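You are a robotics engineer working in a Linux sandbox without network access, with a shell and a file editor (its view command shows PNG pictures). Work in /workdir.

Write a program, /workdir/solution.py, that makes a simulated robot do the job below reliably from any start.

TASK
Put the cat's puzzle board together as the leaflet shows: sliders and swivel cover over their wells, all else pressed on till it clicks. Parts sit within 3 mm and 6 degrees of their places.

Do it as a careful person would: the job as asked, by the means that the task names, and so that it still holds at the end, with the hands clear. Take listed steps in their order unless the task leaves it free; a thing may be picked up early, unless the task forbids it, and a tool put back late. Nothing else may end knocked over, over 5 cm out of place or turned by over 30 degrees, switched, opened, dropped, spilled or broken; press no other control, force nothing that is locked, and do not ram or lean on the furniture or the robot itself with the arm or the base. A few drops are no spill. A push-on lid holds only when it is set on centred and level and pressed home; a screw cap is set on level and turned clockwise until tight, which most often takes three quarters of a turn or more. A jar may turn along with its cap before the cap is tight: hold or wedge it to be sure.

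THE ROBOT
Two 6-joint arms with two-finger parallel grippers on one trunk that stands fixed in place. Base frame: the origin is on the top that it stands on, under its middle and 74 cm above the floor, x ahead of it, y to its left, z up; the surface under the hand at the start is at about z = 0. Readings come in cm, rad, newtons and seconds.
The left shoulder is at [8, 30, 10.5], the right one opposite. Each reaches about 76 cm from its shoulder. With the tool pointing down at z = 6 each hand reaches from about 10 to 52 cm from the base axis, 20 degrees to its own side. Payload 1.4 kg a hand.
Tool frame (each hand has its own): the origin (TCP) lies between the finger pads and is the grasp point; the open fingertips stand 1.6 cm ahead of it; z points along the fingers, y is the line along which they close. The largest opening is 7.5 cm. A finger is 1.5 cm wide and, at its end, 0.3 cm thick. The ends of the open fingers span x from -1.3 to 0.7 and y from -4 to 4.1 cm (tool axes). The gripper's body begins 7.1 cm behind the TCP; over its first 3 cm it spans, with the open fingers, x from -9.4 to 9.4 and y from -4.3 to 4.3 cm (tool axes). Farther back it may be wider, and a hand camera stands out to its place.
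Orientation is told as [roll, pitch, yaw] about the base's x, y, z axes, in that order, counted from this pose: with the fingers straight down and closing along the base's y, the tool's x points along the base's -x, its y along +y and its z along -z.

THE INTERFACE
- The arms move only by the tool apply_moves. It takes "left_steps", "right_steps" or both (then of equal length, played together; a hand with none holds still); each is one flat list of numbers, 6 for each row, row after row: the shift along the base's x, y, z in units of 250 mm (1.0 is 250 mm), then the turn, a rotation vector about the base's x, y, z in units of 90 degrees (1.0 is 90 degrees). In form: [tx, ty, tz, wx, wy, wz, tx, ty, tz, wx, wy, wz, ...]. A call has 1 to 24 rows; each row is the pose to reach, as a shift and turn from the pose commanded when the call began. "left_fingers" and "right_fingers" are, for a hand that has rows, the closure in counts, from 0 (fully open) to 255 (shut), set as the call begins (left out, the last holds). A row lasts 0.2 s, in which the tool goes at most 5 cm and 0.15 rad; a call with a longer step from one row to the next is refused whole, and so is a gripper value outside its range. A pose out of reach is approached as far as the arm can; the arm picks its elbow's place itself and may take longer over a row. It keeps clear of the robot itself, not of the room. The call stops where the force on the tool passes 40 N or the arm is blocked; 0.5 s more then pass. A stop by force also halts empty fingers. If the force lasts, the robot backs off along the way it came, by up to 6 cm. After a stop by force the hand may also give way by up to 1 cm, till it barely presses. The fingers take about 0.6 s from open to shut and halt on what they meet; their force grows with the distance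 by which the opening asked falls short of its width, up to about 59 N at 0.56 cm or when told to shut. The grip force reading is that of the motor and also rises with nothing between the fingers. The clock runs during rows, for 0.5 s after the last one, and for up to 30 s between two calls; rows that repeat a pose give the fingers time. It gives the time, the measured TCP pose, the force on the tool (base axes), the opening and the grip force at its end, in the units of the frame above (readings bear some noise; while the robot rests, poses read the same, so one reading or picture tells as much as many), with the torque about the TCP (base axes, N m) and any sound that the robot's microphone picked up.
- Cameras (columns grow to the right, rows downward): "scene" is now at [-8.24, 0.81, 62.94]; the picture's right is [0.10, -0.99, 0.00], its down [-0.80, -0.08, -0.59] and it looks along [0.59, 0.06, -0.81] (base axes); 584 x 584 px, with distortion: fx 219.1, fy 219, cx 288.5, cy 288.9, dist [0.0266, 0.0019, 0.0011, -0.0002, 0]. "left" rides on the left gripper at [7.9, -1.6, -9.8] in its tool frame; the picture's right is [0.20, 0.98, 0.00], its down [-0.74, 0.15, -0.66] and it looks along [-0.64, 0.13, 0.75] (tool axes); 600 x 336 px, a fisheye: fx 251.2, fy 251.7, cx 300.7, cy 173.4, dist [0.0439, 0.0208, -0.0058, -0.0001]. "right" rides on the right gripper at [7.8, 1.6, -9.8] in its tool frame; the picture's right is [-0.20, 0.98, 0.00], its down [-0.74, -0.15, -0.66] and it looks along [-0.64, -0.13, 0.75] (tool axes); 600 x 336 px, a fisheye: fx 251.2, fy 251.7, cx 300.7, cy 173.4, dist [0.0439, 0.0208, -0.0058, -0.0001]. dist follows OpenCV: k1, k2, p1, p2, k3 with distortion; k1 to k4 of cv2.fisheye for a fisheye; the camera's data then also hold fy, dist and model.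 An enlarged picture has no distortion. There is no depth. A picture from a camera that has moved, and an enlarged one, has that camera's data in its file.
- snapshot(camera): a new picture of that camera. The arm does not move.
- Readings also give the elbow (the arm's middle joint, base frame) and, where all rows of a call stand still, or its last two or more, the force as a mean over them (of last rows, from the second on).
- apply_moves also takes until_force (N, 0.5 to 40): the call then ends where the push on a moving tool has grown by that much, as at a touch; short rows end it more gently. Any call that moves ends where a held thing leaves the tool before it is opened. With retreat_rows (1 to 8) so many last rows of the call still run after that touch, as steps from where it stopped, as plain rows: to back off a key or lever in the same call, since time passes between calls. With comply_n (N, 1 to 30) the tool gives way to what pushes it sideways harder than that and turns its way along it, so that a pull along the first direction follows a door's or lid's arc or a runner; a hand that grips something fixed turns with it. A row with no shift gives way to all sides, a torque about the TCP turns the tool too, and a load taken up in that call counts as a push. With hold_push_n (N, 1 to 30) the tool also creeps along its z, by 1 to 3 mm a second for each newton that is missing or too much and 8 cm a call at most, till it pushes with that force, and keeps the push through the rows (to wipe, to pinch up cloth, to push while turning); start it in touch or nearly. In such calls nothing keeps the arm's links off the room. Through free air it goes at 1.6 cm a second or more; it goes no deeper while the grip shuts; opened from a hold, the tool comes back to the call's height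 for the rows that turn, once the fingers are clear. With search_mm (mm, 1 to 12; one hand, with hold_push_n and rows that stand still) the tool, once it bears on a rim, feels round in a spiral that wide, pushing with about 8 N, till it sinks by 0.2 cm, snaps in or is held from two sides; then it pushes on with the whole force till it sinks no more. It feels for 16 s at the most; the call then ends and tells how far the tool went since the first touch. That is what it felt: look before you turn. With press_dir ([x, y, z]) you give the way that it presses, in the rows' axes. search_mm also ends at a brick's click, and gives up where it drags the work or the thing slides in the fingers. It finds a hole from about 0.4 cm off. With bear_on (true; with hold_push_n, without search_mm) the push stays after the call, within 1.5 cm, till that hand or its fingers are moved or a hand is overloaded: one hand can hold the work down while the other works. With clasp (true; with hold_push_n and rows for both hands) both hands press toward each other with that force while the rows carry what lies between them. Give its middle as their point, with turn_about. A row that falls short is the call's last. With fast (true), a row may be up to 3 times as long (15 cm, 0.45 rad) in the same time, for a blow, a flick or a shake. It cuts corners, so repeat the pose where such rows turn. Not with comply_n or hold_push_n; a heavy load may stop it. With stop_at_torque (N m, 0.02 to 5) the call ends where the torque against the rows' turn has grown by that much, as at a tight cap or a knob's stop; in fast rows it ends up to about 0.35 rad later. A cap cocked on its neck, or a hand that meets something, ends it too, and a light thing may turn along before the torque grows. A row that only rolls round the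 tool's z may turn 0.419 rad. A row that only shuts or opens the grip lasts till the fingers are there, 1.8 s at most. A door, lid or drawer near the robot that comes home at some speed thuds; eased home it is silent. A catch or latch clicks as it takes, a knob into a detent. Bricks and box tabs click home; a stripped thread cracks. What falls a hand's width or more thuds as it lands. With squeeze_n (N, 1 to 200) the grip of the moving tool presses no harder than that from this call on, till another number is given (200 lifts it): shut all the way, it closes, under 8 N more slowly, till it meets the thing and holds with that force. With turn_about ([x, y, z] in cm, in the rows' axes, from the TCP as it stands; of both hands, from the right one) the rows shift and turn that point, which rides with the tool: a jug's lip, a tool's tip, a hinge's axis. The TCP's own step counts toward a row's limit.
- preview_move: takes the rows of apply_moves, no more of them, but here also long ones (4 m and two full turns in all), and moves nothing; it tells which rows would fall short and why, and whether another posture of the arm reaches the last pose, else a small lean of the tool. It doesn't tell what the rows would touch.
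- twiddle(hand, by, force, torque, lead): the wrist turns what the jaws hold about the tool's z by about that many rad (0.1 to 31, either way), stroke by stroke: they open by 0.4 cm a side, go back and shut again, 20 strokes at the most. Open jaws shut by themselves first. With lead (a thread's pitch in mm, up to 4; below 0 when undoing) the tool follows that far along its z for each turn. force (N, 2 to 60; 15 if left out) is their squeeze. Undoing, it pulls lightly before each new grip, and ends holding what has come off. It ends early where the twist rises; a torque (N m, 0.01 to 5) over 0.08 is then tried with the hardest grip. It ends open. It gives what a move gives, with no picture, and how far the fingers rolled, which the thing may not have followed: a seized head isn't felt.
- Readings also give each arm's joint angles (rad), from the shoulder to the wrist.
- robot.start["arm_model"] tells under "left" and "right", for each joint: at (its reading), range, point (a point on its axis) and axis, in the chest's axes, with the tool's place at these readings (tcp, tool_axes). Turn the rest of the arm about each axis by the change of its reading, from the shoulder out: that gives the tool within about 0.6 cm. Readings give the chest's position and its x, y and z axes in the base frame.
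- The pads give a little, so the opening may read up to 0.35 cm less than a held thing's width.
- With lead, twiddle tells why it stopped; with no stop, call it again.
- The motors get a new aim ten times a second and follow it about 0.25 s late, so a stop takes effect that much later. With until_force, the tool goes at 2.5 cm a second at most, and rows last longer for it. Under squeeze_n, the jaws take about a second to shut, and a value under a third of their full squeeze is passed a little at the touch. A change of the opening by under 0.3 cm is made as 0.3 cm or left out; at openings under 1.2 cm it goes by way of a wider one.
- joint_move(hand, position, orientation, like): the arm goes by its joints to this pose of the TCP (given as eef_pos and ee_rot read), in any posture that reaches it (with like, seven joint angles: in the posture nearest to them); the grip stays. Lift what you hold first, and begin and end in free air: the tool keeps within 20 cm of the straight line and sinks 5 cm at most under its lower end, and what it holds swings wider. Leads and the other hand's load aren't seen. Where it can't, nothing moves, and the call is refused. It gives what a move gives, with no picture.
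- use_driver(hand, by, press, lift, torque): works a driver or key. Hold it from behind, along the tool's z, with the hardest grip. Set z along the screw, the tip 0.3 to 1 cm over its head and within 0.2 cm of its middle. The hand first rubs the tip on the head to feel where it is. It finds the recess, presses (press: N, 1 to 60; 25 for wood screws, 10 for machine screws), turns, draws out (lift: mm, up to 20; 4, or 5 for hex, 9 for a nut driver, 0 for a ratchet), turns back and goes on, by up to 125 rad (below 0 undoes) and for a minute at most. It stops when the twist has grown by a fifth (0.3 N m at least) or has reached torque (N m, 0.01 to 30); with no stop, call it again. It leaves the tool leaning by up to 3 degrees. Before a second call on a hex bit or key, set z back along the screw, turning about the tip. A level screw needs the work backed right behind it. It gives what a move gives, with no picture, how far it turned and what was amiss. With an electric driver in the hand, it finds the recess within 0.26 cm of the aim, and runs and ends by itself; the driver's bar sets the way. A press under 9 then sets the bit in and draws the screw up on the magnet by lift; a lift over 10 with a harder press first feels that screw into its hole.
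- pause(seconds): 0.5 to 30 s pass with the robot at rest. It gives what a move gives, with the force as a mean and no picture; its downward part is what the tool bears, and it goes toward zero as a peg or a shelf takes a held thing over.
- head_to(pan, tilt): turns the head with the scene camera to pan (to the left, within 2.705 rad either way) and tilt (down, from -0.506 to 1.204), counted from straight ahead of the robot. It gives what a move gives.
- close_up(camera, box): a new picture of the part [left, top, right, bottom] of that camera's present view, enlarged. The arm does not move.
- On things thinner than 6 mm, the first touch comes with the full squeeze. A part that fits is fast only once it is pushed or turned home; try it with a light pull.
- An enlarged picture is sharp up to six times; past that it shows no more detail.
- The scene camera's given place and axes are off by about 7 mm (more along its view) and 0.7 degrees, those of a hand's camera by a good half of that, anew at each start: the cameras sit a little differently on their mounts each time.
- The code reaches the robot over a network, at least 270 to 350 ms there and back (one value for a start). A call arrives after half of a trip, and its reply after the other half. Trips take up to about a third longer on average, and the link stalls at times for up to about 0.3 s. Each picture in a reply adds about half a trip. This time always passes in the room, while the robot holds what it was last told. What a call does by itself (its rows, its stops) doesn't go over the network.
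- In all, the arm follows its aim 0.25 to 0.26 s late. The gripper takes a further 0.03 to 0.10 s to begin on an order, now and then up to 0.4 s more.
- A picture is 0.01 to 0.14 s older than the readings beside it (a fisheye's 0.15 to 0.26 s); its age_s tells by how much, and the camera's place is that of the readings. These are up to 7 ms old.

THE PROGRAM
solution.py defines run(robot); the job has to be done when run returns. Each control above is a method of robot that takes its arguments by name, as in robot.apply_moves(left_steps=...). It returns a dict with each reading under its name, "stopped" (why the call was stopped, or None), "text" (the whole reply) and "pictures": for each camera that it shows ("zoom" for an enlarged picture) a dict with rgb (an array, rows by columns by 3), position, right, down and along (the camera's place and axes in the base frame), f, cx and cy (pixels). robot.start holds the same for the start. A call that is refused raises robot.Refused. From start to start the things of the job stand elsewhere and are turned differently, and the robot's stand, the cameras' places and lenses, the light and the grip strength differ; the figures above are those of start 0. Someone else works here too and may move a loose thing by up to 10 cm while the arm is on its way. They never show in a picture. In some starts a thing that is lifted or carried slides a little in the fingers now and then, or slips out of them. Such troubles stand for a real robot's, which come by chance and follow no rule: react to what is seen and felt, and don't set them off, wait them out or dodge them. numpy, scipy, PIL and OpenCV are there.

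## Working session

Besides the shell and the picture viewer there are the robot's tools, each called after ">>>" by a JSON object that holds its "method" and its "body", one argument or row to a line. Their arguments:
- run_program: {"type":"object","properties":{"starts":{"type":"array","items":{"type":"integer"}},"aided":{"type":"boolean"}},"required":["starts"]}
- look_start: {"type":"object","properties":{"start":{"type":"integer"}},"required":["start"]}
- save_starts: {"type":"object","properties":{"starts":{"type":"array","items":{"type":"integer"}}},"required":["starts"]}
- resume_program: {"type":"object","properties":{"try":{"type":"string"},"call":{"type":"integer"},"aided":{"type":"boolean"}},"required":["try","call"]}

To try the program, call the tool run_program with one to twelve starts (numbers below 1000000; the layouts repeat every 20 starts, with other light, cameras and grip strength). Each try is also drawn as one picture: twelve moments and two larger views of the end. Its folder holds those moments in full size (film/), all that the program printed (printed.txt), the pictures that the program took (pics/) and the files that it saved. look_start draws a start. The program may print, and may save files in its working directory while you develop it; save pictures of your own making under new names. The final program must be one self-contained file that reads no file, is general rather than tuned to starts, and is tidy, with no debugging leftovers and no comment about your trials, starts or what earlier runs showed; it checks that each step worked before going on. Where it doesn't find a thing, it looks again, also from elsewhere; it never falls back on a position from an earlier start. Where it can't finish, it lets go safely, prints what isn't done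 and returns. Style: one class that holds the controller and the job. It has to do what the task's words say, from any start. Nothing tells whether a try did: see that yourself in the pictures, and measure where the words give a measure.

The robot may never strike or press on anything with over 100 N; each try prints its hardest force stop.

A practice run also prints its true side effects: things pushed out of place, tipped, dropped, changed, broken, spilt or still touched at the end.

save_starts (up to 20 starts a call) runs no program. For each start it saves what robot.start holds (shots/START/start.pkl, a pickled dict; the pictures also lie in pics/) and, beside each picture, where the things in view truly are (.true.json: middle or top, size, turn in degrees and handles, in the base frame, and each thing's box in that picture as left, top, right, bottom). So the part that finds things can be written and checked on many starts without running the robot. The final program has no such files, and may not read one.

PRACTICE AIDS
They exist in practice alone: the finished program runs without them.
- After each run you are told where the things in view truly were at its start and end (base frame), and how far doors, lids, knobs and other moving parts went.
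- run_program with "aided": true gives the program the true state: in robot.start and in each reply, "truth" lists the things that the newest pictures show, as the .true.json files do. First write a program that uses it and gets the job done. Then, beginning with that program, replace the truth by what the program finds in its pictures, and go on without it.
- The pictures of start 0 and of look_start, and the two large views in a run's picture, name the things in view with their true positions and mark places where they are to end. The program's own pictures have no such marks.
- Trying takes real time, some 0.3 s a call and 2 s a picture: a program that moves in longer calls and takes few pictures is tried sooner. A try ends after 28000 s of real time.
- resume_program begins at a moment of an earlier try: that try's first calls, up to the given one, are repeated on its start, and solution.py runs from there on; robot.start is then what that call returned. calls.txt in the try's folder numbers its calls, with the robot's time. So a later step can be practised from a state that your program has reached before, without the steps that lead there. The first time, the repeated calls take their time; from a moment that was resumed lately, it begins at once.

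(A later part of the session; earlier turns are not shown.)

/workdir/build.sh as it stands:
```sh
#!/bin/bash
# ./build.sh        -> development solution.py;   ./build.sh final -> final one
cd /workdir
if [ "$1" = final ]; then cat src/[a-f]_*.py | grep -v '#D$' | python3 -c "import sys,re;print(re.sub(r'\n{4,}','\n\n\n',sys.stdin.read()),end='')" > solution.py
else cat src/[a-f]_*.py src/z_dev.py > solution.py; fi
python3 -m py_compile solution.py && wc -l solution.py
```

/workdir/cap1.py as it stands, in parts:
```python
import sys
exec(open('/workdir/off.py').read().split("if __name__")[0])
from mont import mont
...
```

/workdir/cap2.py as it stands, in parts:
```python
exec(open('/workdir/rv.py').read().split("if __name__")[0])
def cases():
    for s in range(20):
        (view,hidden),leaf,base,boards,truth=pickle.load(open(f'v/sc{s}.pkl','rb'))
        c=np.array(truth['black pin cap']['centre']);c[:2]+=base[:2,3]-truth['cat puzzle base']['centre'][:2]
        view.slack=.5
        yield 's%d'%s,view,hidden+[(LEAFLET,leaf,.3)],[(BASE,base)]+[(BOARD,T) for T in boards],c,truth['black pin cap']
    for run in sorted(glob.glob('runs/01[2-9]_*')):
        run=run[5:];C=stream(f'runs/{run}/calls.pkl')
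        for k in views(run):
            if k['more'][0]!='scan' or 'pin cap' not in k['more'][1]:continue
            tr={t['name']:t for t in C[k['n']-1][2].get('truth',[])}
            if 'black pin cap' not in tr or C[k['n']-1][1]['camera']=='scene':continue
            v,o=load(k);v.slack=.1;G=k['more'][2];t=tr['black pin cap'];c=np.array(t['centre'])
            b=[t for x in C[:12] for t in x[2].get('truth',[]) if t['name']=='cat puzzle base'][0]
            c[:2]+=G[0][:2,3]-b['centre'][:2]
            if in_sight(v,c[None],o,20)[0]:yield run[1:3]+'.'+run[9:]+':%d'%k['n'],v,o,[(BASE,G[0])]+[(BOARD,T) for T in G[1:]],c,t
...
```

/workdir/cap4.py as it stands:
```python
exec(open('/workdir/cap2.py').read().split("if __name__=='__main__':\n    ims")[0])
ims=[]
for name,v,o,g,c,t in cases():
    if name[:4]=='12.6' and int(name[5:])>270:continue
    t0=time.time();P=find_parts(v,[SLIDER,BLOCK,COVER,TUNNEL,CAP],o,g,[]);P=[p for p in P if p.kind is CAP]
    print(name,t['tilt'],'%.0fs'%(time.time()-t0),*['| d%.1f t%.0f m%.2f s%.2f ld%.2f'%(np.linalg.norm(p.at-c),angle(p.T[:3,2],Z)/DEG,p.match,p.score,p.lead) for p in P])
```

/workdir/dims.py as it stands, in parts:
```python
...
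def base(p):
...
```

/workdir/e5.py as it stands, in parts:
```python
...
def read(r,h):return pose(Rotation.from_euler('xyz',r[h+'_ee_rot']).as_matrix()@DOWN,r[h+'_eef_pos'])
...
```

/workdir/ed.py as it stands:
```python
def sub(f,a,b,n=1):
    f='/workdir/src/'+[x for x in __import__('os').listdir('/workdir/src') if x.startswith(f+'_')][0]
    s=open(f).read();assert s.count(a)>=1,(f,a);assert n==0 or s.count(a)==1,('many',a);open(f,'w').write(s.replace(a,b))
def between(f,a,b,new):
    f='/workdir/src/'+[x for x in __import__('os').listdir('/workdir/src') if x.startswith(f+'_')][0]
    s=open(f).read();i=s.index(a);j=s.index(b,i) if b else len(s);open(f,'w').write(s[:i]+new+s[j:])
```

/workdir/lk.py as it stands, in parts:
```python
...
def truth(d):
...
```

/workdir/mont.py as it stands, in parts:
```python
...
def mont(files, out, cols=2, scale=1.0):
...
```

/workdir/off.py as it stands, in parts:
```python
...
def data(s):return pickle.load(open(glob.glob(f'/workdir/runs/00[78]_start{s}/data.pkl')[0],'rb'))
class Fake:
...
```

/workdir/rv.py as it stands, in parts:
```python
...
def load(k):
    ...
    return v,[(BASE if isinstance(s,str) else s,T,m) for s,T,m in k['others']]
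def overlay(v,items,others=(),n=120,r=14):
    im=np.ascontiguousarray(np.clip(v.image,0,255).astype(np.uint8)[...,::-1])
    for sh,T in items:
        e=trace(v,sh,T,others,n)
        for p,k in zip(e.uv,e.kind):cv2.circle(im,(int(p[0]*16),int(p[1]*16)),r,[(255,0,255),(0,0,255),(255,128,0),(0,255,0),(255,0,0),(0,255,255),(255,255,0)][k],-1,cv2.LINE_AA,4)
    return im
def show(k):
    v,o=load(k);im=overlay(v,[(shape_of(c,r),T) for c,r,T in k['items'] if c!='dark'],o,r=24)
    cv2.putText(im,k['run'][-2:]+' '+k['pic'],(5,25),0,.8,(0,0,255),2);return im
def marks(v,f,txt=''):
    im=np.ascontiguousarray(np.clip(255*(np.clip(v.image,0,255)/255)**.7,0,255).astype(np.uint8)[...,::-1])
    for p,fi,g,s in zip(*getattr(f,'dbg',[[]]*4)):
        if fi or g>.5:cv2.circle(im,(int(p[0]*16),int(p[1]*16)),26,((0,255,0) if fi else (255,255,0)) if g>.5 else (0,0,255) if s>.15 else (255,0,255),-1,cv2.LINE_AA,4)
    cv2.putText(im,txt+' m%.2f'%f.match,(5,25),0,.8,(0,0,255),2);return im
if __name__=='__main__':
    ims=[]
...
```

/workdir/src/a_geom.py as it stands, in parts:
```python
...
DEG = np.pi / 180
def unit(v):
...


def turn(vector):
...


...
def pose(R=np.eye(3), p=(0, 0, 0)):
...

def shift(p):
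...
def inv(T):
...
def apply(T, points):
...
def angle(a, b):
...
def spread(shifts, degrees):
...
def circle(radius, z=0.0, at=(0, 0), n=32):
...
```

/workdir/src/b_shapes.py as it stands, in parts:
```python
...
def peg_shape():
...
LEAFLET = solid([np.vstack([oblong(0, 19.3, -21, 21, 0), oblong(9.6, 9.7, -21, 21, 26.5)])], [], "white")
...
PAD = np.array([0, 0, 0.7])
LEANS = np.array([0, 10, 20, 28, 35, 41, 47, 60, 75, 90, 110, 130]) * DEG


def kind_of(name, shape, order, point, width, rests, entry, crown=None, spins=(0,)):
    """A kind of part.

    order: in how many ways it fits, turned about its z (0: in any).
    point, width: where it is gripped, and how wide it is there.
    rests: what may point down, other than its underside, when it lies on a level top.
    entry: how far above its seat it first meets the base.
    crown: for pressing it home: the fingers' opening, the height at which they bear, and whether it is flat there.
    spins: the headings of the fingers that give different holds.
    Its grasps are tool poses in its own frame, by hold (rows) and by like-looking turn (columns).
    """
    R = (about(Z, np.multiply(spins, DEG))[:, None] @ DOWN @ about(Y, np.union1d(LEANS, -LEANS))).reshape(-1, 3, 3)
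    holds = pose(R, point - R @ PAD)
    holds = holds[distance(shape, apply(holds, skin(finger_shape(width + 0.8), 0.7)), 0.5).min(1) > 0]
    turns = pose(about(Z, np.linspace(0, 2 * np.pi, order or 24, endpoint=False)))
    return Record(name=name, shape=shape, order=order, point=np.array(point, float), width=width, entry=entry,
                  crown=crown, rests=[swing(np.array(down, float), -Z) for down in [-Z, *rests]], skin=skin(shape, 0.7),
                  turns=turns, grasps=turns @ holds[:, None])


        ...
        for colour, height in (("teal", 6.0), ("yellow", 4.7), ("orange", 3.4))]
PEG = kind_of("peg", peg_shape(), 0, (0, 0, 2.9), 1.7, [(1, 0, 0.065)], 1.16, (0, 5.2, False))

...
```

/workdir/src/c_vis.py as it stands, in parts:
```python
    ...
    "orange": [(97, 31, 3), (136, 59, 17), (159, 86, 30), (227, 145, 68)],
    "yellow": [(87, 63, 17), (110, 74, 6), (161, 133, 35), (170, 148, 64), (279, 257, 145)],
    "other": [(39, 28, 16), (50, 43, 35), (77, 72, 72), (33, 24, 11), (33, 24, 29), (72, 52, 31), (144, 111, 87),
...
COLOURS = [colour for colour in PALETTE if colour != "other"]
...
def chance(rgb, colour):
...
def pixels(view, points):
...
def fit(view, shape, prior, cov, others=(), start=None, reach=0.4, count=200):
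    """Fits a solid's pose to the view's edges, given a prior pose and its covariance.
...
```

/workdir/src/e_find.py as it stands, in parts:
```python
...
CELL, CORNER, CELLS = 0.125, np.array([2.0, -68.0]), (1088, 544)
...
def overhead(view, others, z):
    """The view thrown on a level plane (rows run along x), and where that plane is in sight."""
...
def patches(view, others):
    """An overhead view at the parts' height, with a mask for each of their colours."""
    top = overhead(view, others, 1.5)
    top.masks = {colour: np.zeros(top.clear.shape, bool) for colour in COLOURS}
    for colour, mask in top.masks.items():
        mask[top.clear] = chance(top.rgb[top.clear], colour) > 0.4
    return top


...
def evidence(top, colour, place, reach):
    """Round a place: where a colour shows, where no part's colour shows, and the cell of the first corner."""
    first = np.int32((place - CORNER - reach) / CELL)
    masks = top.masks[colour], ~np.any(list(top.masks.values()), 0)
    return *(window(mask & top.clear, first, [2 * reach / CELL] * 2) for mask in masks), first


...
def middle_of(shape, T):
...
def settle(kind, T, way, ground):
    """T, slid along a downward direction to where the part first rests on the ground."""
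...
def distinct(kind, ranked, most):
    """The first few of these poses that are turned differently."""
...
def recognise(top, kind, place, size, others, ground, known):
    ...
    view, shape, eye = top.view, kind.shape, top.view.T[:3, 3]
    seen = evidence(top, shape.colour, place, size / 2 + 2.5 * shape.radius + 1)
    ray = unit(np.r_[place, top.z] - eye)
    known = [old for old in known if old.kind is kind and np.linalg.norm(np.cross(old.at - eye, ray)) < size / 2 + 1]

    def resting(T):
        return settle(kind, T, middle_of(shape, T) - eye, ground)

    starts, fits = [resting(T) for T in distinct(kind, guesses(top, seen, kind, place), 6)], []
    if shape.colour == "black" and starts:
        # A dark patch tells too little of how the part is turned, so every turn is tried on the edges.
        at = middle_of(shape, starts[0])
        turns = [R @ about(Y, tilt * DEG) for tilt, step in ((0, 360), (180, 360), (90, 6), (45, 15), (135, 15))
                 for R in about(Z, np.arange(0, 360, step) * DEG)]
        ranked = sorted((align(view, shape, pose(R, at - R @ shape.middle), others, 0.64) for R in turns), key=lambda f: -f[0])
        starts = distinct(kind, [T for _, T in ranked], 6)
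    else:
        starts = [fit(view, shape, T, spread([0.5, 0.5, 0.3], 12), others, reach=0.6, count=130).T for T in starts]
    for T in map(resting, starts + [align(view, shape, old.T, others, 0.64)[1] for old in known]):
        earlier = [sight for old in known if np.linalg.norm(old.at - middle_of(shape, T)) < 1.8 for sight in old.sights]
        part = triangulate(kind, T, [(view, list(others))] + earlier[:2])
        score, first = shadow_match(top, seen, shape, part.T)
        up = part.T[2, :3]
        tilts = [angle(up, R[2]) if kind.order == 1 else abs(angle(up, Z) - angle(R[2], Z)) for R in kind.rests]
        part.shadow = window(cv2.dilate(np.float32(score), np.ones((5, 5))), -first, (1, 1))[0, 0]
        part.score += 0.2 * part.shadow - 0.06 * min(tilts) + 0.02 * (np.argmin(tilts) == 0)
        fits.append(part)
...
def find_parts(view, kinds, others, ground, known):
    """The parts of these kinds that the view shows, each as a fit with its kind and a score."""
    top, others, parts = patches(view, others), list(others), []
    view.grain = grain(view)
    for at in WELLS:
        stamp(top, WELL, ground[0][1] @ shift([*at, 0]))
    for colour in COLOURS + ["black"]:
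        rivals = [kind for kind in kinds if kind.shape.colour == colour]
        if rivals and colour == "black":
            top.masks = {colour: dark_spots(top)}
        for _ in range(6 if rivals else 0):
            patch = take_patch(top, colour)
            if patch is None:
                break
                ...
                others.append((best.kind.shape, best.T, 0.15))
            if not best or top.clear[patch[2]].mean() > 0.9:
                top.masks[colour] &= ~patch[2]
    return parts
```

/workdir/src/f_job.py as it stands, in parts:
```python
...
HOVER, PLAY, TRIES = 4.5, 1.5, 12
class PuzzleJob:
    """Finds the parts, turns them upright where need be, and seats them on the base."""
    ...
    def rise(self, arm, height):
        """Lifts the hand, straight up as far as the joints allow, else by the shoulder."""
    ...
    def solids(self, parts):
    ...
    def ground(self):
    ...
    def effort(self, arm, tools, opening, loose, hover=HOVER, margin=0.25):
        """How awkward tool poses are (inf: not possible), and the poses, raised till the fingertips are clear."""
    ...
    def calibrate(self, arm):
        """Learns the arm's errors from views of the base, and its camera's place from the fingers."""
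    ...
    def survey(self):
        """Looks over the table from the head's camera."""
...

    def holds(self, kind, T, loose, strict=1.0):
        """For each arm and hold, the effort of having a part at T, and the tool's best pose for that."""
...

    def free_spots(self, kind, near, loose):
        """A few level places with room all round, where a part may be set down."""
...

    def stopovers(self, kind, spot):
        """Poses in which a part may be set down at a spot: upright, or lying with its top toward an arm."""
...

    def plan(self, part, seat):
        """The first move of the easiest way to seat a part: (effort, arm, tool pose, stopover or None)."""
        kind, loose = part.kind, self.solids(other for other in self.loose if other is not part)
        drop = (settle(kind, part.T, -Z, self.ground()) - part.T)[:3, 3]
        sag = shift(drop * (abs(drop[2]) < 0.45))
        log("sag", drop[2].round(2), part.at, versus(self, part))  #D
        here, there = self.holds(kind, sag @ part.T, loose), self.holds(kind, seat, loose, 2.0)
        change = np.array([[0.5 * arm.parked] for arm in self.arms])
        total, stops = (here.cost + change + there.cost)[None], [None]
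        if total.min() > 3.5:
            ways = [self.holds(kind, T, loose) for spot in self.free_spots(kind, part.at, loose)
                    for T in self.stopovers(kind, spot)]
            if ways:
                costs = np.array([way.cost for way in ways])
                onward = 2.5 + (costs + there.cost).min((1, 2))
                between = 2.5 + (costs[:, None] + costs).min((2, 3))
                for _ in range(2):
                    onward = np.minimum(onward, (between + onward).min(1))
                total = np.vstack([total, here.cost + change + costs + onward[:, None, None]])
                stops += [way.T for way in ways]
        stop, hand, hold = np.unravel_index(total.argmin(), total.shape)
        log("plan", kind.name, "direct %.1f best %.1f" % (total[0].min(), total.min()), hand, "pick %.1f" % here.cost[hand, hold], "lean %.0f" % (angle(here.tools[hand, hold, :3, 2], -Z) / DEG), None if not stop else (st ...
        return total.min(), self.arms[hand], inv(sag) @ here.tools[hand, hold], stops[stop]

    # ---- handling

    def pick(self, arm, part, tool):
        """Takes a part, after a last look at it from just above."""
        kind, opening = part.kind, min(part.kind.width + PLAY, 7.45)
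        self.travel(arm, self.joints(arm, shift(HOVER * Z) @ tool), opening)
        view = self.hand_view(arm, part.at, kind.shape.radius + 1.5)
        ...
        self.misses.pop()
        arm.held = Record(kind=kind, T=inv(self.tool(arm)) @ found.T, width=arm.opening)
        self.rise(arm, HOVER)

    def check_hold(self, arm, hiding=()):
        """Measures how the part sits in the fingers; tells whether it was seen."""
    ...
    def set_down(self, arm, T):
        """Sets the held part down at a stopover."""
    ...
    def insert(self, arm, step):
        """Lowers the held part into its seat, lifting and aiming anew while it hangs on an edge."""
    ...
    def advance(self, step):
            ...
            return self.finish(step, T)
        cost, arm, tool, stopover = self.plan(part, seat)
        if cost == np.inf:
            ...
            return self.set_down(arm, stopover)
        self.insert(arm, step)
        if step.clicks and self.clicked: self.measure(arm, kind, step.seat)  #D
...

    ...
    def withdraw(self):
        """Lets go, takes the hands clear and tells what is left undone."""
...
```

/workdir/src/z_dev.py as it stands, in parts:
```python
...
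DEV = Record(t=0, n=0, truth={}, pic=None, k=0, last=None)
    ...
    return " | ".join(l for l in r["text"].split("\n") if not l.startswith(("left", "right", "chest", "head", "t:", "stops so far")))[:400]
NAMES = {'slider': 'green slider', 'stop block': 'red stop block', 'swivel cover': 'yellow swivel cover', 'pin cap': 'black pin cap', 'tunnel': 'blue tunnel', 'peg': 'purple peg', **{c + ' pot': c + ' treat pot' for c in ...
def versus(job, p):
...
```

```bash
cd /workdir; cat > o2.py <<'E'
exec(open('/workdir/off.py').read().split("if __name__")[0])
from mont import mont
R=open('/workdir/rv.py').read();exec(R[R.index('def overlay'):R.index('def show')]);exec(R[R.index('def marks'):R.index('if __name__')])
def log(*a):pass
ims=[]
for a in sys.argv[1:]:
    s,k=map(int,a.split(':'));j=PuzzleJob(Fake(data(s)));rec=[];sc=j.scan
    j.scan=lambda v,h:(rec.append(v),sc(v,h));j.survey();v=rec[k]
    im=np.ascontiguousarray(np.uint8(np.clip(v.image,0,255))[...,::-1]);im=cv2.resize(im,None,fx=2,fy=2,interpolation=cv2.INTER_CUBIC);U=[]
    for p in j.loose:
        if p.sights[0][0] is v:
            for q,fi,g,st in zip(*p.dbg):
                if fi:cv2.circle(im,tuple(np.int32((2*q+.5)*16)),20,(0,int(255*g),int(255*(1-g))),-1,cv2.LINE_AA,4);U.append(2*q)
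    c=np.mean([np.min(U,0),np.max(U,0)],0);ims.append(cv2.getRectSubPix(im,(640,520),tuple(c)))
    print(s,[p.kind.name[:3] for p in j.loose])
mont(ims,'v/a.png',2,1)
E
OMP_NUM_THREADS=1 python3 o2.py 3:1 6:1 4:2 13:2
```

```text
3 ['sto', 'tea', 'ora', 'sli', 'sli', 'yel', 'tun', 'swi', 'peg', 'pin', 'peg']
6 ['sto', 'tun', 'sli', 'ora', 'sli', 'swi', 'yel', 'tea', 'peg', 'pin', 'peg']
4 ['sto', 'sli', 'tea', 'pin', 'sli', 'yel', 'peg', 'swi', 'ora', 'tun', 'peg', 'peg']
13 ['sto', 'tea', 'sli', 'ora', 'tun', 'yel', 'sli', 'pin', 'peg', 'peg']
```

View /workdir/v/a.png

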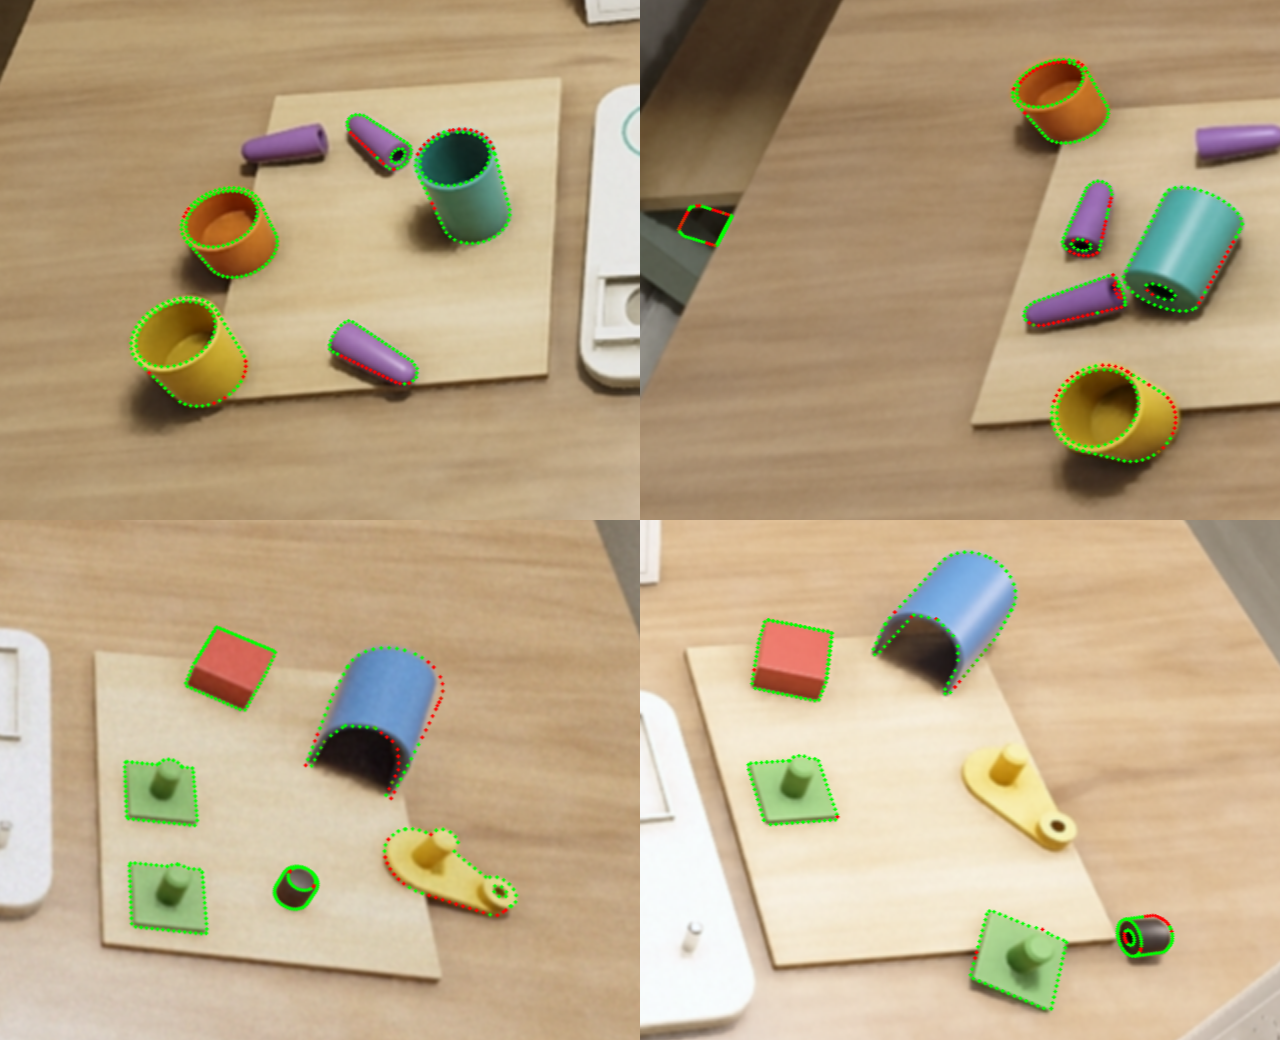

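```bash
cd /workdir; cat > o3.py <<'E'
exec(open('/workdir/off.py').read().split("if __name__")[0])
def log(*a):pass
_r=recognise;_t=triangulate;_g=guesses
for a in sys.argv[1:]:
    s,k,name=a.split(':');j=PuzzleJob(Fake(data(int(s))));rec=[];j.scan=lambda v,h:rec.append((v,h));j.survey();v,h=rec[int(k)]
    kind=[st.kind for st in j.steps if st.kind.name.startswith(name)][0]
    def guesses(top,seen,kind,place):
        G=_g(top,seen,kind,place);print(' patch',place.round(1),seen[0].sum()*CELL**2,len(G));return G
    def triangulate(kind,T,s):
        p=_t(kind,T,s);print('    t%.0f->%.0f'%(angle(T[:3,2],Z)/DEG,angle(p.T[:3,2],Z)/DEG),p.at.round(1),'m%.2f sh%.2f s%.2f'%(p.match,p.share,p.score));return p
    print(a);P=find_parts(v,[kind],h+[(LEAFLET,j.leaflet,.3)],j.ground(),[]);print([round(p.score,2) for p in P])
E
OMP_NUM_THREADS=1 python3 o3.py 3:1:peg 6:1:peg 4:2:tun 13:2:swi
```

```text
3:1:peg
 patch [45.5 30.2] 23.65625 4
    t93->93 [45.5 24.3  1.7] m0.78 sh1.00 s0.62
    t93->93 [45.3 30.4  1.7] m0.64 sh1.00 s0.53
    t82->81 [45.  29.9  2.2] m0.69 sh1.00 s0.52
 patch [28.7 22.3] 11.25 3
    t100->98 [28.3 21.7  2. ] m0.70 sh1.00 s0.63
    t92->93 [28.6 22.4  1.7] m0.52 sh1.00 s0.37
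[np.float64(0.79), np.float64(0.8)]
6:1:peg
 patch [46.9 31.6] 25.765625 6
    t95->94 [46.7 31.1  1.8] m0.59 sh1.00 s0.54
    t95->95 [41.2 39.5  1.7] m0.70 sh1.00 s0.63
    t87->88 [46.7 31.5  1.9] m0.59 sh1.00 s0.48
 patch [34.6 38.9] 12.671875 1
    t88->88 [34.3 38.9  1.9] m0.54 sh1.00 s0.47
[np.float64(0.8), np.float64(0.63)]
4:2:tun
 patch [ 50.1 -31.9] 47.09375 5
    t8->8 [ 45.9 -29.5   3.9] m0.54 sh1.00 s0.62
    t86->86 [ 44.8 -29.1   4.8] m0.52 sh1.00 s0.63
    t175->175 [ 50.  -31.9   3.8] m0.22 sh1.00 s0.22
    t84->82 [ 48.5 -30.9   4.8] m0.28 sh1.00 s0.26
[np.float64(0.75)]
13:2:swi
 patch [ 33.4 -39.7] 19.125 1
    t125->126 [ 31.  -38.7   2.5] m0.30 sh1.00 s0.22
 patch [ 29.2 -40.5] 5.90625 0
[]
```

```bash
cd /workdir; cat > o4.py <<'E'
exec(open('/workdir/rv.py').read().split("if __name__")[0])
ims=[]
for s in (13,4,9,11,12,16):
    (v,hidden),leaf,base,boards,truth=pickle.load(open(f'v/sc{s}.pkl','rb'))
    c=np.array(truth['yellow swivel cover']['centre']);c[:2]+=base[:2,3]-truth['cat puzzle base']['centre'][:2];u=pixels(v,c[None])[0]
    p=cv2.getRectSubPix(v.image,(100,100),tuple(u));ch=chance(p,'yellow')
    ims+=[np.uint8(np.clip(p,0,255))[...,::-1],np.uint8(ch*255)[...,None].repeat(3,2)]
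    y=(p[...,1]/p[...,2]>1.5)&(p[...,0]/p[...,1]<1.25);print(s,np.median(p[y&(ch<.4)],0) if (y&(ch<.4)).any() else 0,np.median(p[y&(ch>.4)],0),p[[5,5,95,95],[5,95,5,95]].round().tolist())
mont(ims,'v/a.png',6,2)
E
python3 o4.py
```

```text
13 [197.12 163.93 102.65] [237.75 215.28 127.14] [[232.0, 210.0, 177.0], [226.0, 197.0, 160.0], [246.0, 237.0, 219.0], [225.0, 198.0, 164.0]]
4 [201.46 177.1  115.61] [220.47 201.99 118.5 ] [[49.0, 36.0, 28.0], [206.0, 178.0, 140.0], [218.0, 204.0, 178.0], [200.0, 169.0, 134.0]]
9 [170.93 142.98  88.15] [219.51 200.53 112.92] [[216.0, 200.0, 173.0], [196.0, 172.0, 139.0], [218.0, 206.0, 183.0], [218.0, 203.0, 176.0]]
11 [201.15 178.77 118.69] [230.88 215.86 130.  ] [[227.0, 215.0, 188.0], [176.0, 149.0, 117.0], [182.0, 163.0, 137.0], [198.0, 174.0, 141.0]]
12 [178.96 153.94  99.6 ] [219.23 200.16 111.08] [[214.0, 198.0, 169.0], [177.0, 149.0, 116.0], [216.0, 201.0, 174.0], [186.0, 162.0, 133.0]]
16 [189.36 164.09 106.32] [223.14 205.51 117.12] [[219.0, 204.0, 173.0], [189.0, 164.0, 130.0], [223.0, 212.0, 189.0], [189.0, 165.0, 134.0]]
```

View /workdir/v/a.png

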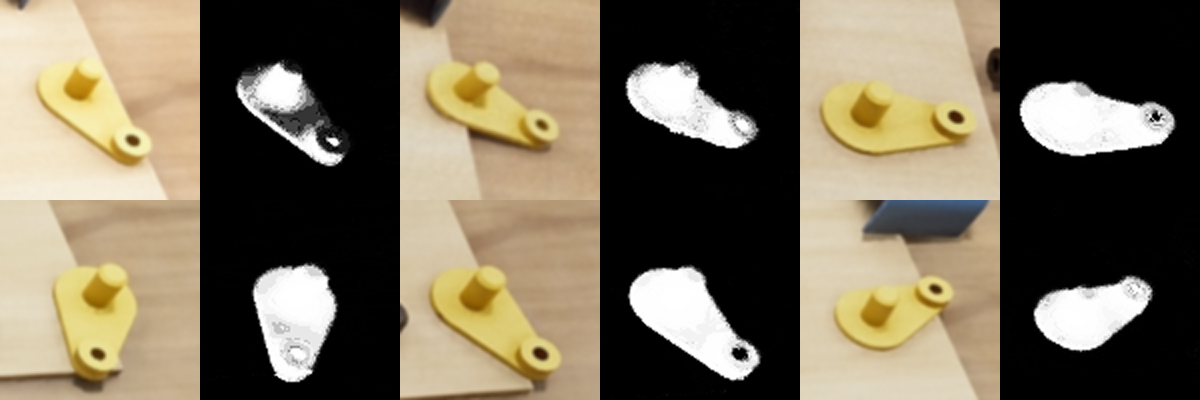

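```bash
cd /workdir; python3 - <<'E'
import sys;sys.path.insert(0,'/workdir')
from ed import *
sub('c','(170, 148, 64), (279, 257, 145)]','(170, 148, 64), (279, 257, 145), (266, 250, 166)]')
sub('e','''    masks = top.masks[colour], ~np.any(list(top.masks.values()), 0)
''','''    masks = top.masks[colour], top.lit & ~np.any(list(top.masks.values()), 0)
''')
sub('e','''    top.masks = {colour: np.zeros(top.clear.shape, bool) for colour in COLOURS}
''','''    top.lit = top.rgb.max(2) > 0.35 * np.median(top.rgb[top.clear])
    top.masks = {colour: np.zeros(top.clear.shape, bool) for colour in COLOURS}
''')
sub('e','where no part\'s colour shows,','where lit ground shows,')
sub('e','''            if not best or top.clear[patch[2]].mean() > 0.9:
''','''            else:
''')
sub('e','range(6 if rivals else 0)','range(7 if rivals else 0)')
sub('e','''    top = overhead(view, others, 1.5)
''','''    top = overhead(view, others, 1.5)
    top.clear[:, :40] = top.clear[:, -40:] = top.clear[-32:] = False
''')
E
./build.sh; cat > offall.sh <<'E'
(OMP_NUM_THREADS=1 python3 off.py 0 1 2 3 4 5 6 7 8 9 > v/o1.txt 2>&1 &  OMP_NUM_THREADS=1 python3 off.py 10 11 12 13 14 15 16 17 18 19 > v/o2.txt 2>&1; wait); cat v/o1.txt v/o2.txt | grep '^plan\|^time\|Error\|line\|^sag' | awk '/^time/{printf "\n%d: ", n++;next} /^sag/{s=$0;sub(/.*err /,"",s);gsub(/[][]/,"",s);split(s,e," ");d=sqrt(e[1]^2+e[2]^2+e[3]^2);next} /^plan/{for(i=1;i<=NF;i++){if($i=="best")b=$(i+1)};printf "%s%s%s ", substr($2,1,2), (b>3?b:""), (d>.9?"!" sprintf("%.1f",d):"");next}{print}'
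E
bash offall.sh
```

```text
1741 solution.py

0: sl sl st sw pi tu te3.8 ye!0.9 or pe10.0 pe5.8 pe5.6 
1: sl sl st sw pi tu ye or pe10.4 pe9.7 pe5.6 
2: sl sl st sw pi tu te ye or pe9.8 pe9.7 pe10.1 
3: sl sl st sw pi8.2!1.7 tu te ye or!1.0 pe9.8 pe9.8 pe6.0 
4: sl sl st sw pi tuinf!1.8 te6.3 ye or pe9.7 pe5.7 pe10.0 
5: sl sl st sw pi tu te5.6 ye or pe!1.8 pe6.0 pe5.8 
6: sl sl st sw pi7.2 tu te6.5 ye or pe5.3 pe9.8 pe9.8 
7: sl sl st sw pi tu te6.4 ye or pe6.0 pe5.2 pe9.6 
8: sl sl st sw pi tu te ye or pe4.3 pe4.9 
9: sl sl st sw pi7.7 tuinf te3.7 ye or pe9.6 pe9.9!1.1 pe10.2 
10: sl sl st sw pi tu te ye or pe9.8 pe9.6 pe5.9 
11: sl sl st sw pi tu te4.2 ye or pe5.8 pe3.7 pe10.2 
12: sl sl st sw!0.9 pi tu!1.4 te5.7 ye or pe5.2 pe5.7 pe9.9!0.9 
13: sl sl st sw pi7.8 tu te ye or pe10.0 pe9.8 pe9.8 
14: sl sl st sw pi tu te3.4 ye or pe4.6 pe5.5 pe5.7 
15: sl sl st sw pi tu te ye or pe9.8 pe10.4 pe10.5 
16: sl sl st sw pi5.3!1.2 tu te11.0 ye or pe6.4 pe!2.5 pe9.6 
17: sl sl st sw pi tu te3.6 ye or pe6.2 pe6.0 pe10.2 
18: sl sl st sw pi tu te ye or pe12.2 pe9.8 pe9.8 
19: sl sl st sw pi tu te3.7 ye or pe10.6 peinf peinf 
```

```bash
cd /workdir; OMP_NUM_THREADS=1 python3 o2.py 8:1 9:2 19:1 16:1; OMP_NUM_THREADS=1 python3 o3.py 4:2:tun 8:1:peg
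```

```text
8 ['sto', 'tea', 'tun', 'yel', 'swi', 'sli', 'ora', 'sli', 'pin', 'peg', 'peg']
9 ['sto', 'tun', 'tea', 'swi', 'sli', 'ora', 'yel', 'sli', 'pin', 'peg', 'peg', 'peg']
19 ['sto', 'tun', 'sli', 'tea', 'sli', 'yel', 'ora', 'swi', 'pin', 'peg', 'peg', 'peg']
16 ['sli', 'sto', 'sli', 'tea', 'swi', 'tun', 'ora', 'yel', 'peg', 'peg', 'peg', 'pin']
4:2:tun
 patch [ 50.1 -31.9] 47.09375 7
    t8->8 [ 46.  -29.5   3.9] m0.57 sh1.00 s0.64
    t86->86 [ 44.8 -29.1   4.8] m0.49 sh1.00 s0.61
    t176->179 [ 49.2 -32.1   3.5] m0.19 sh1.00 s0.14
    t89->89 [ 48.6 -30.9   4.6] m0.25 sh1.00 s0.23
[np.float64(0.78)]
8:1:peg
 patch [44.4 56.6] 28.9375 3
    t88->87 [44.4 57.1  1.1] m0.80 sh1.00 s0.70
    t87->87 [45.  57.1  1.1] m0.57 sh1.00 s0.52
 patch [33.  56.7] 19.78125 4
    t90->88 [33.1 57.2  1.1] m0.70 sh1.00 s0.65
    t89->88 [33.6 57.2  1.1] m0.54 sh1.00 s0.48
 patch [38.1 45.6] 8.1875 6
    t90->89 [36.4 45.5  1.8] m0.63 sh1.00 s0.44
    t96->96 [37.3 45.6  1.6] m0.40 sh1.00 s0.32
    t90->89 [36.5 44.8  1.8] m0.33 sh1.00 s0.21
[np.float64(0.88), np.float64(0.83)]
```

View /workdir/v/a.png

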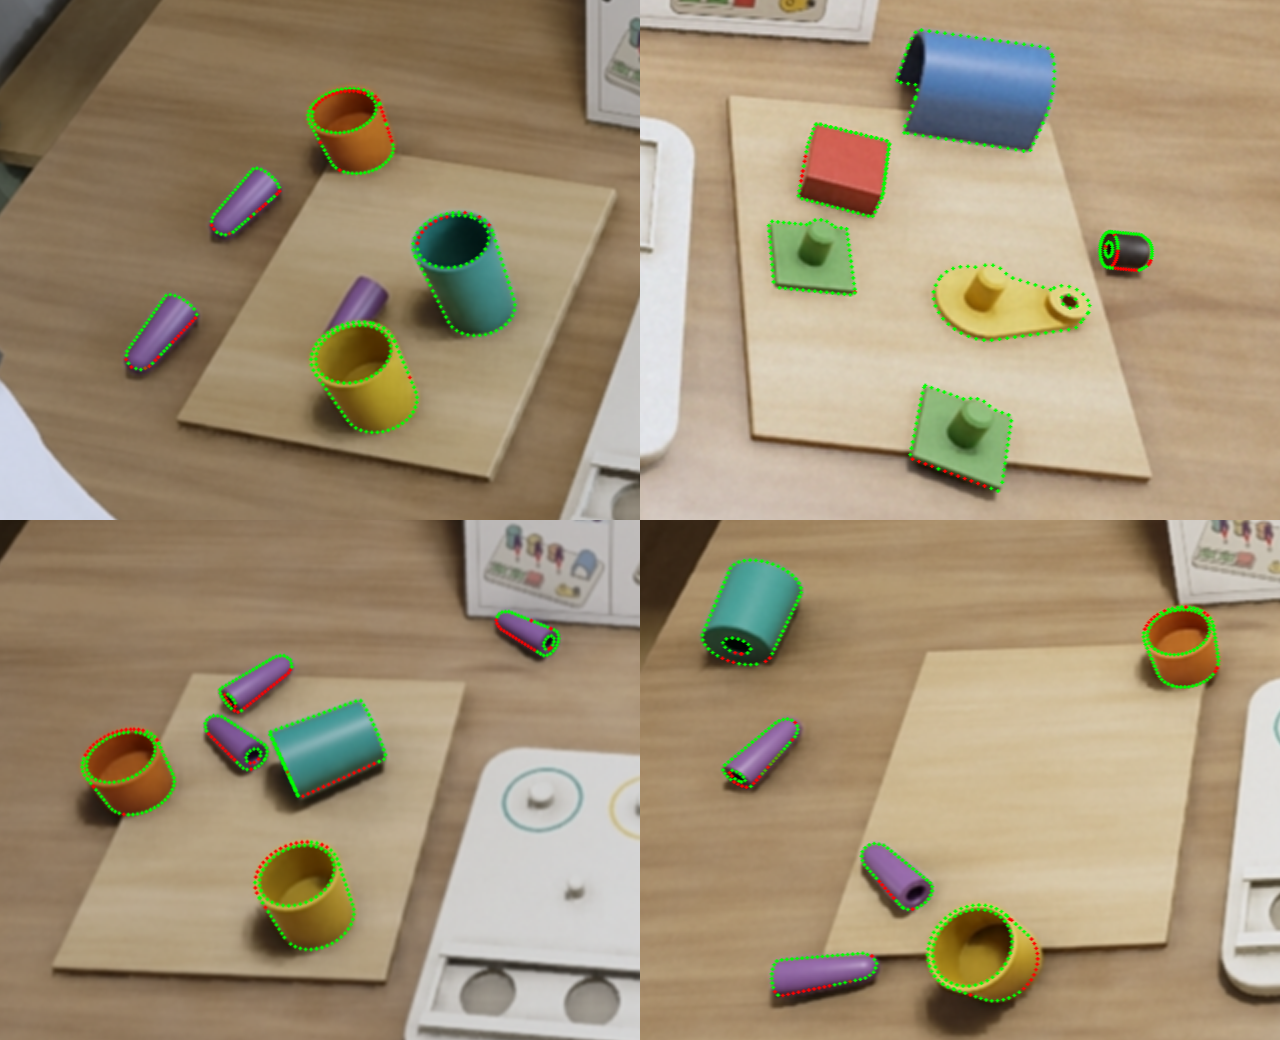

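```bash
cd /workdir; python3 - <<'E'
import sys;sys.path.insert(0,'/workdir')
from ed import *
sub('e','''        starts = [fit(view, shape, T, spread([0.5, 0.5, 0.3], 12), others, reach=0.6, count=130).T for T in starts]
''','''        for reach in (0.8, 0.5):
            starts = [fit(view, shape, resting(T), spread([0.5, 0.5, 0.3], 12), others, None, reach, 130).T for T in starts]
''')
sub('e','''[resting(T) for T in distinct(kind, guesses(top, seen, kind, place), 6)], []''','''distinct(kind, guesses(top, seen, kind, place), 6), []''')
sub('e','at = middle_of(shape, starts[0])','at = middle_of(shape, resting(starts[0]))')
sub('b','''LEANS = np''','''# A part gripped askew by one of these turns comes square to the fingers as they close.
SLANTS = shift(PAD) @ pose(turn(np.array([0 * X, 12 * X, -12 * X, 18 * Z, -18 * Z]) * DEG)) @ shift(-PAD)
LEANS = np''')
between('f','    def holds(self','    def free_spots','''    def holds(self, kind, T, loose, slants=1):
        """For each arm and hold, the effort of having a part at T, and the tool's best pose and slant for that."""
        if not kind.order and abs(T[2, 2]) < 0.999:
            level = unit(np.cross(Z, T[:3, 2]))
            T = pose(np.c_[np.cross(level, T[:3, 2]), level, T[:3, 2]], T[:3, 3])
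        grasps = (T @ kind.grasps[:, :, None] @ SLANTS[:slants]).reshape(len(kind.grasps), -1, 4, 4)
        slant = np.arange(grasps.shape[1]) % slants
        cost, tools = map(np.array, zip(*(self.effort(arm, grasps, kind.width + PLAY, loose) for arm in self.arms)))
        cost += 4.0 * (slant > 0)
        best = cost.argmin(-1)
        tools = np.take_along_axis(tools, best[..., None, None, None], 2)[:, :, 0]
        return Record(T=T, cost=cost.min(-1), tools=tools, slant=SLANTS[slant[best]])

''')
between('f','    def plan(self','    # ---- handling','''    def plan(self, part, seat):
        """The first move of the easiest way to seat a part: its effort, arm, tool pose, slant and stopover."""
        kind, loose = part.kind, self.solids(other for other in self.loose if other is not part)
        drop = (settle(kind, part.T, -Z, self.ground()) - part.T)[:3, 3]
        sag = shift(drop * (abs(drop[2]) < 0.45))
        log("sag", drop[2].round(2), part.at, versus(self, part))  #D
        here, there = self.holds(kind, sag @ part.T, loose, len(SLANTS)), self.holds(kind, seat, loose)
        first = here.cost + [[0.5 * arm.parked] for arm in self.arms]
        last = np.where(-there.tools[..., 2, 2] < np.cos(42 * DEG), np.inf, 2 * there.cost)
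        total, stops = (first + last)[None], [None]
        if total.min() > 3.5:
            ways = [self.holds(kind, T, loose) for spot in self.free_spots(kind, part.at, loose)
                    for T in self.stopovers(kind, spot)]
            if ways:
                costs = np.array([way.cost for way in ways])
                onward = 2.5 + (costs + last).min((1, 2))
                between = 2.5 + (costs[:, None] + costs).min((2, 3))
                for _ in range(2):
                    onward = np.minimum(onward, (between + onward).min(1))
                total = np.vstack([total, first + costs + onward[:, None, None]])
                stops += [way.T for way in ways]
        stop, hand, hold = np.unravel_index(total.argmin(), total.shape)
        log("plan", kind.name, "direct %.1f best %.1f" % (total[0].min(), total.min()), hand, "pick %.1f (%.1f %.1f)" % (here.cost[hand, hold], first.min(), last.min()), "lean %.0f" % (angle(here.tools[hand, hold, :3, 2], -Z) / DEG), None if not stop else (stops[stop][:3, 3].round(0), round(stops[stop][2, 2], 1)))  #D
        return Record(effort=total.min(), arm=self.arms[hand], tool=inv(sag) @ here.tools[hand, hold],
                      slant=here.slant[hand, hold], stopover=stops[stop])

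''')
sub('f','''    def pick(self, arm, part, tool):
        """Takes a part, after a last look at it from just above."""
        kind, opening = part.kind, min(part.kind.width + PLAY, 7.45)
''','''    def pick(self, part, move):
        """Takes a part as planned, after a last look at it from just above."""
        arm, tool, kind, opening = move.arm, move.tool, part.kind, part.kind.width + PLAY
''')
sub('f','''T=inv(self.tool(arm)) @ found.T, width=arm.opening)
        self.rise(arm, HOVER)
''','''T=move.slant @ inv(self.tool(arm)) @ found.T, width=arm.opening)
        self.rise(arm, HOVER)
        self.check_hold(arm)
''')
between('f','        cost, arm, tool, stopover = self.plan','        self.insert(arm, step)','''        move = self.plan(part, seat)
        if move.effort == np.inf:
            self.misses.append((kind, part.at))
            raise RuntimeError(f"there is no way to take the {kind.name}")
        arm = move.arm
        self.calibrate(arm)
        self.pick(part, move)
        if move.stopover is not None:
            return self.set_down(arm, move.stopover)
''')
E
./build.sh;  OMP_NUM_THREADS=1 python3 off.py 19 9 4 | grep -A1 '^sag' | grep -v '^--' | paste - - | grep 'peg\|tunnel' | sed 's/  */ /g; s/np.float64//' | cut -c1-200
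```

```text
1750 solution.py
sag 0.16 [ 46.59 -34.85 3.34] err [ 0.1 -0.4 -0.2] true tilt 0	plan tunnel direct 0.7 best 0.7 1 pick 0.1 (0.6 0.1) lean 1 None
sag -0.11 [43.29 36.85 1.74] err [ 0.2 -0.1 -0.1] true tilt 94	plan peg direct inf best 10.6 0 pick 1.2 (1.3 0.0) lean 3 (array([34., 27., 2.]), (-0.1))
sag -0.06 [55.25 19.05 0.9 ] err [ 0.2 -0.2 -0.1] true tilt 94	plan peg direct inf best inf 0 pick inf (inf 0.0) lean 35 None
sag -0.02 [48.95 36.74 1.65] err [ 0.5 0. -0. ] true tilt 95	plan peg direct inf best 14.2 0 pick 4.9 (1.3 0.0) lean 5 (array([22., 31., 1.]), (-0.1))
sag 0.25 [ 50.53 -30.16 2.9 ] err [-0.2 -0.5 -0.2] true tilt 9	plan tunnel direct 4.9 best 4.9 1 pick 4.2 (4.7 0.2) lean 10 None
sag -0.03 [34.81 44.93 1.76] err [0.8 0. 0.1] true tilt 94	plan peg direct inf best 9.6 0 pick 0.7 (1.2 0.0) lean 7 (array([35., 42., 2.]), (-0.1))
sag 0.04 [43.05 44.83 1.56] err [ 1.1 0.1 -0.1] true tilt 95	plan peg direct inf best 9.9 0 pick 0.9 (1.2 0.0) lean 6 (array([42., 35., 2.]), (-0.1))
sag -0.0 [54.63 35.41 0.84] err [ 0.9 -0.1 -0.2] true tilt 94	plan peg direct inf best 10.2 0 pick 1.1 (1.5 0.1) lean 3 (array([42., 31., 2.]), (-0.1))
sag -0.02 [ 45.94 -29.84 3.97] err [-0.1 0.2 0.5] true tilt 0	plan tunnel direct 1.1 best 1.1 1 pick 0.2 (0.6 0.4) lean 18 None
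sag -0.12 [43.59 32.03 1.77] err [-0.2 -0. -0. ] true tilt 94	plan peg direct inf best 9.7 0 pick 0.6 (1.1 0.0) lean 3 (array([22., -4., 1.]), (-0.1))
sag -0.01 [35.77 45.95 1.81] err [-0.1 -0.1 0.1] true tilt 94	plan peg direct 5.7 best 5.7 0 pick 1.9 (1.1 0.1) lean 49 None
sag -0.01 [51.76 41.27 1.67] err [-0. 0.2 -0.1] true tilt 94	plan peg direct inf best 10.0 0 pick 0.9 (1.4 0.1) lean 3 (array([41., 43., 2.]), (-0.1))
```

```bash
cd /workdir; cat > o5.py <<'E'
exec(open('/workdir/off.py').read().split("if __name__")[0])
def log(*a):pass
j=PuzzleJob(Fake(data(19)));j.survey();p=[p for p in j.loose if p.kind is PEG and p.at[0]>54][0]
print(j.leaflet.round(2),p.T.round(2),DEV.truth['cat puzzle leaflet'],j.base[:3,3],DEV.truth['cat puzzle base'])
print('peg in leaflet',apply(inv(j.leaflet)@p.T,[[0,0,0],[0,0,5.2]]))
for z in (2.9,2.1,1.3):
    k=kind_of('peg',peg_shape(),0,(0,0,z),1.7,[(1,0,.065)],1.16)
    for play in (1.5,1.0):
        PLAY=play;h=j.holds(k,p.T,[],5);print(z,play,h.cost.min(1),np.isfinite(h.cost).sum())
L=j.leaflet
for d in (.5,1,2,4):
    j.leaflet=shift(d*X)@L;h=j.holds(PEG,p.T,[],5);print(d,h.cost.min(1),np.isfinite(h.cost).sum())
E
OMP_NUM_THREADS=1 python3 o5.py
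```

```text
Traceback (most recent call last):
  File "/workdir/o5.py", line 4, in <module>
    print(j.leaflet.round(2),p.T.round(2),DEV.truth['cat puzzle leaflet'],j.base[:3,3],DEV.truth['cat puzzle base'])
                                          ~~~~~~~~~^^^^^^^^^^^^^^^^^^^^^^
KeyError: 'cat puzzle leaflet'
```

```bash
cd /workdir; sed -i "s/DEV.truth\['cat puzzle leaflet'\]/[t for t in data(19)[0]['truth'] if 'leaf' in t['name']]/" o5.py; OMP_NUM_THREADS=1 python3 o5.py
```

```text
[[ 1.    0.05  0.   55.88]
 [-0.05  1.    0.    2.62]
 [ 0.    0.    1.    0.  ]
 [ 0.    0.    0.    1.  ]] [[-0.01 -0.83  0.56 53.79]
 [-0.09  0.56  0.82 16.91]
 [-1.   -0.05 -0.08  1.12]
 [ 0.    0.    0.    1.  ]] [{'name': 'cat puzzle leaflet', 'centre': [66.6, 2.3, 13.3], 'size': [42.0, 19.3, 26.5], 'yaw': -93.0, 'tilt': 0, 'foot_top_z': [0.0, 26.5]}] [31.08  2.91  1.8 ] {'name': 'cat puzzle base', 'centre': [32.1, 2.9, 2.0], 'size': [34.0, 23.0, 4.0], 'yaw': -93.0, 'tilt': 0, 'foot_top_z': [0.0, 4.0]}
peg in leaflet [[-2.83 14.15  1.12]
 [-0.14 18.58  0.69]]
2.9 1.5 [inf inf] 0
2.9 1.0 [inf inf] 0
2.1 1.5 [1.2 inf] 4
2.1 1.0 [1.11  inf] 6
1.3 1.5 [0.89  inf] 6
1.3 1.0 [0.89  inf] 8
0.5 [1.03  inf] 7
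1 [0.97  inf] 7
2 [0.97  inf] 8
4 [0.97  inf] 8
```

```bash
cd /workdir; python3 - <<'E'
import sys;sys.path.insert(0,'/workdir')
from ed import *
sub('b','crown=None, spins=(0,)):','crown=None, spins=(0,), lower=(0,)):')
sub('b','''    spins: the headings of the fingers that give different holds.
''','''    spins, lower: the headings of the fingers, and how far under that point they may take it, for different holds.
''')
sub('b','''    holds = pose(R, point - R @ PAD)
''','''    holds = np.vstack([pose(R, point - by * Z - R @ PAD) for by in lower])
''')
sub('b','1.16, (0, 5.2, False))','1.16, (0, 5.2, False), lower=(0, 1))')
E
./build.sh
```

```text
1750 solution.py
```

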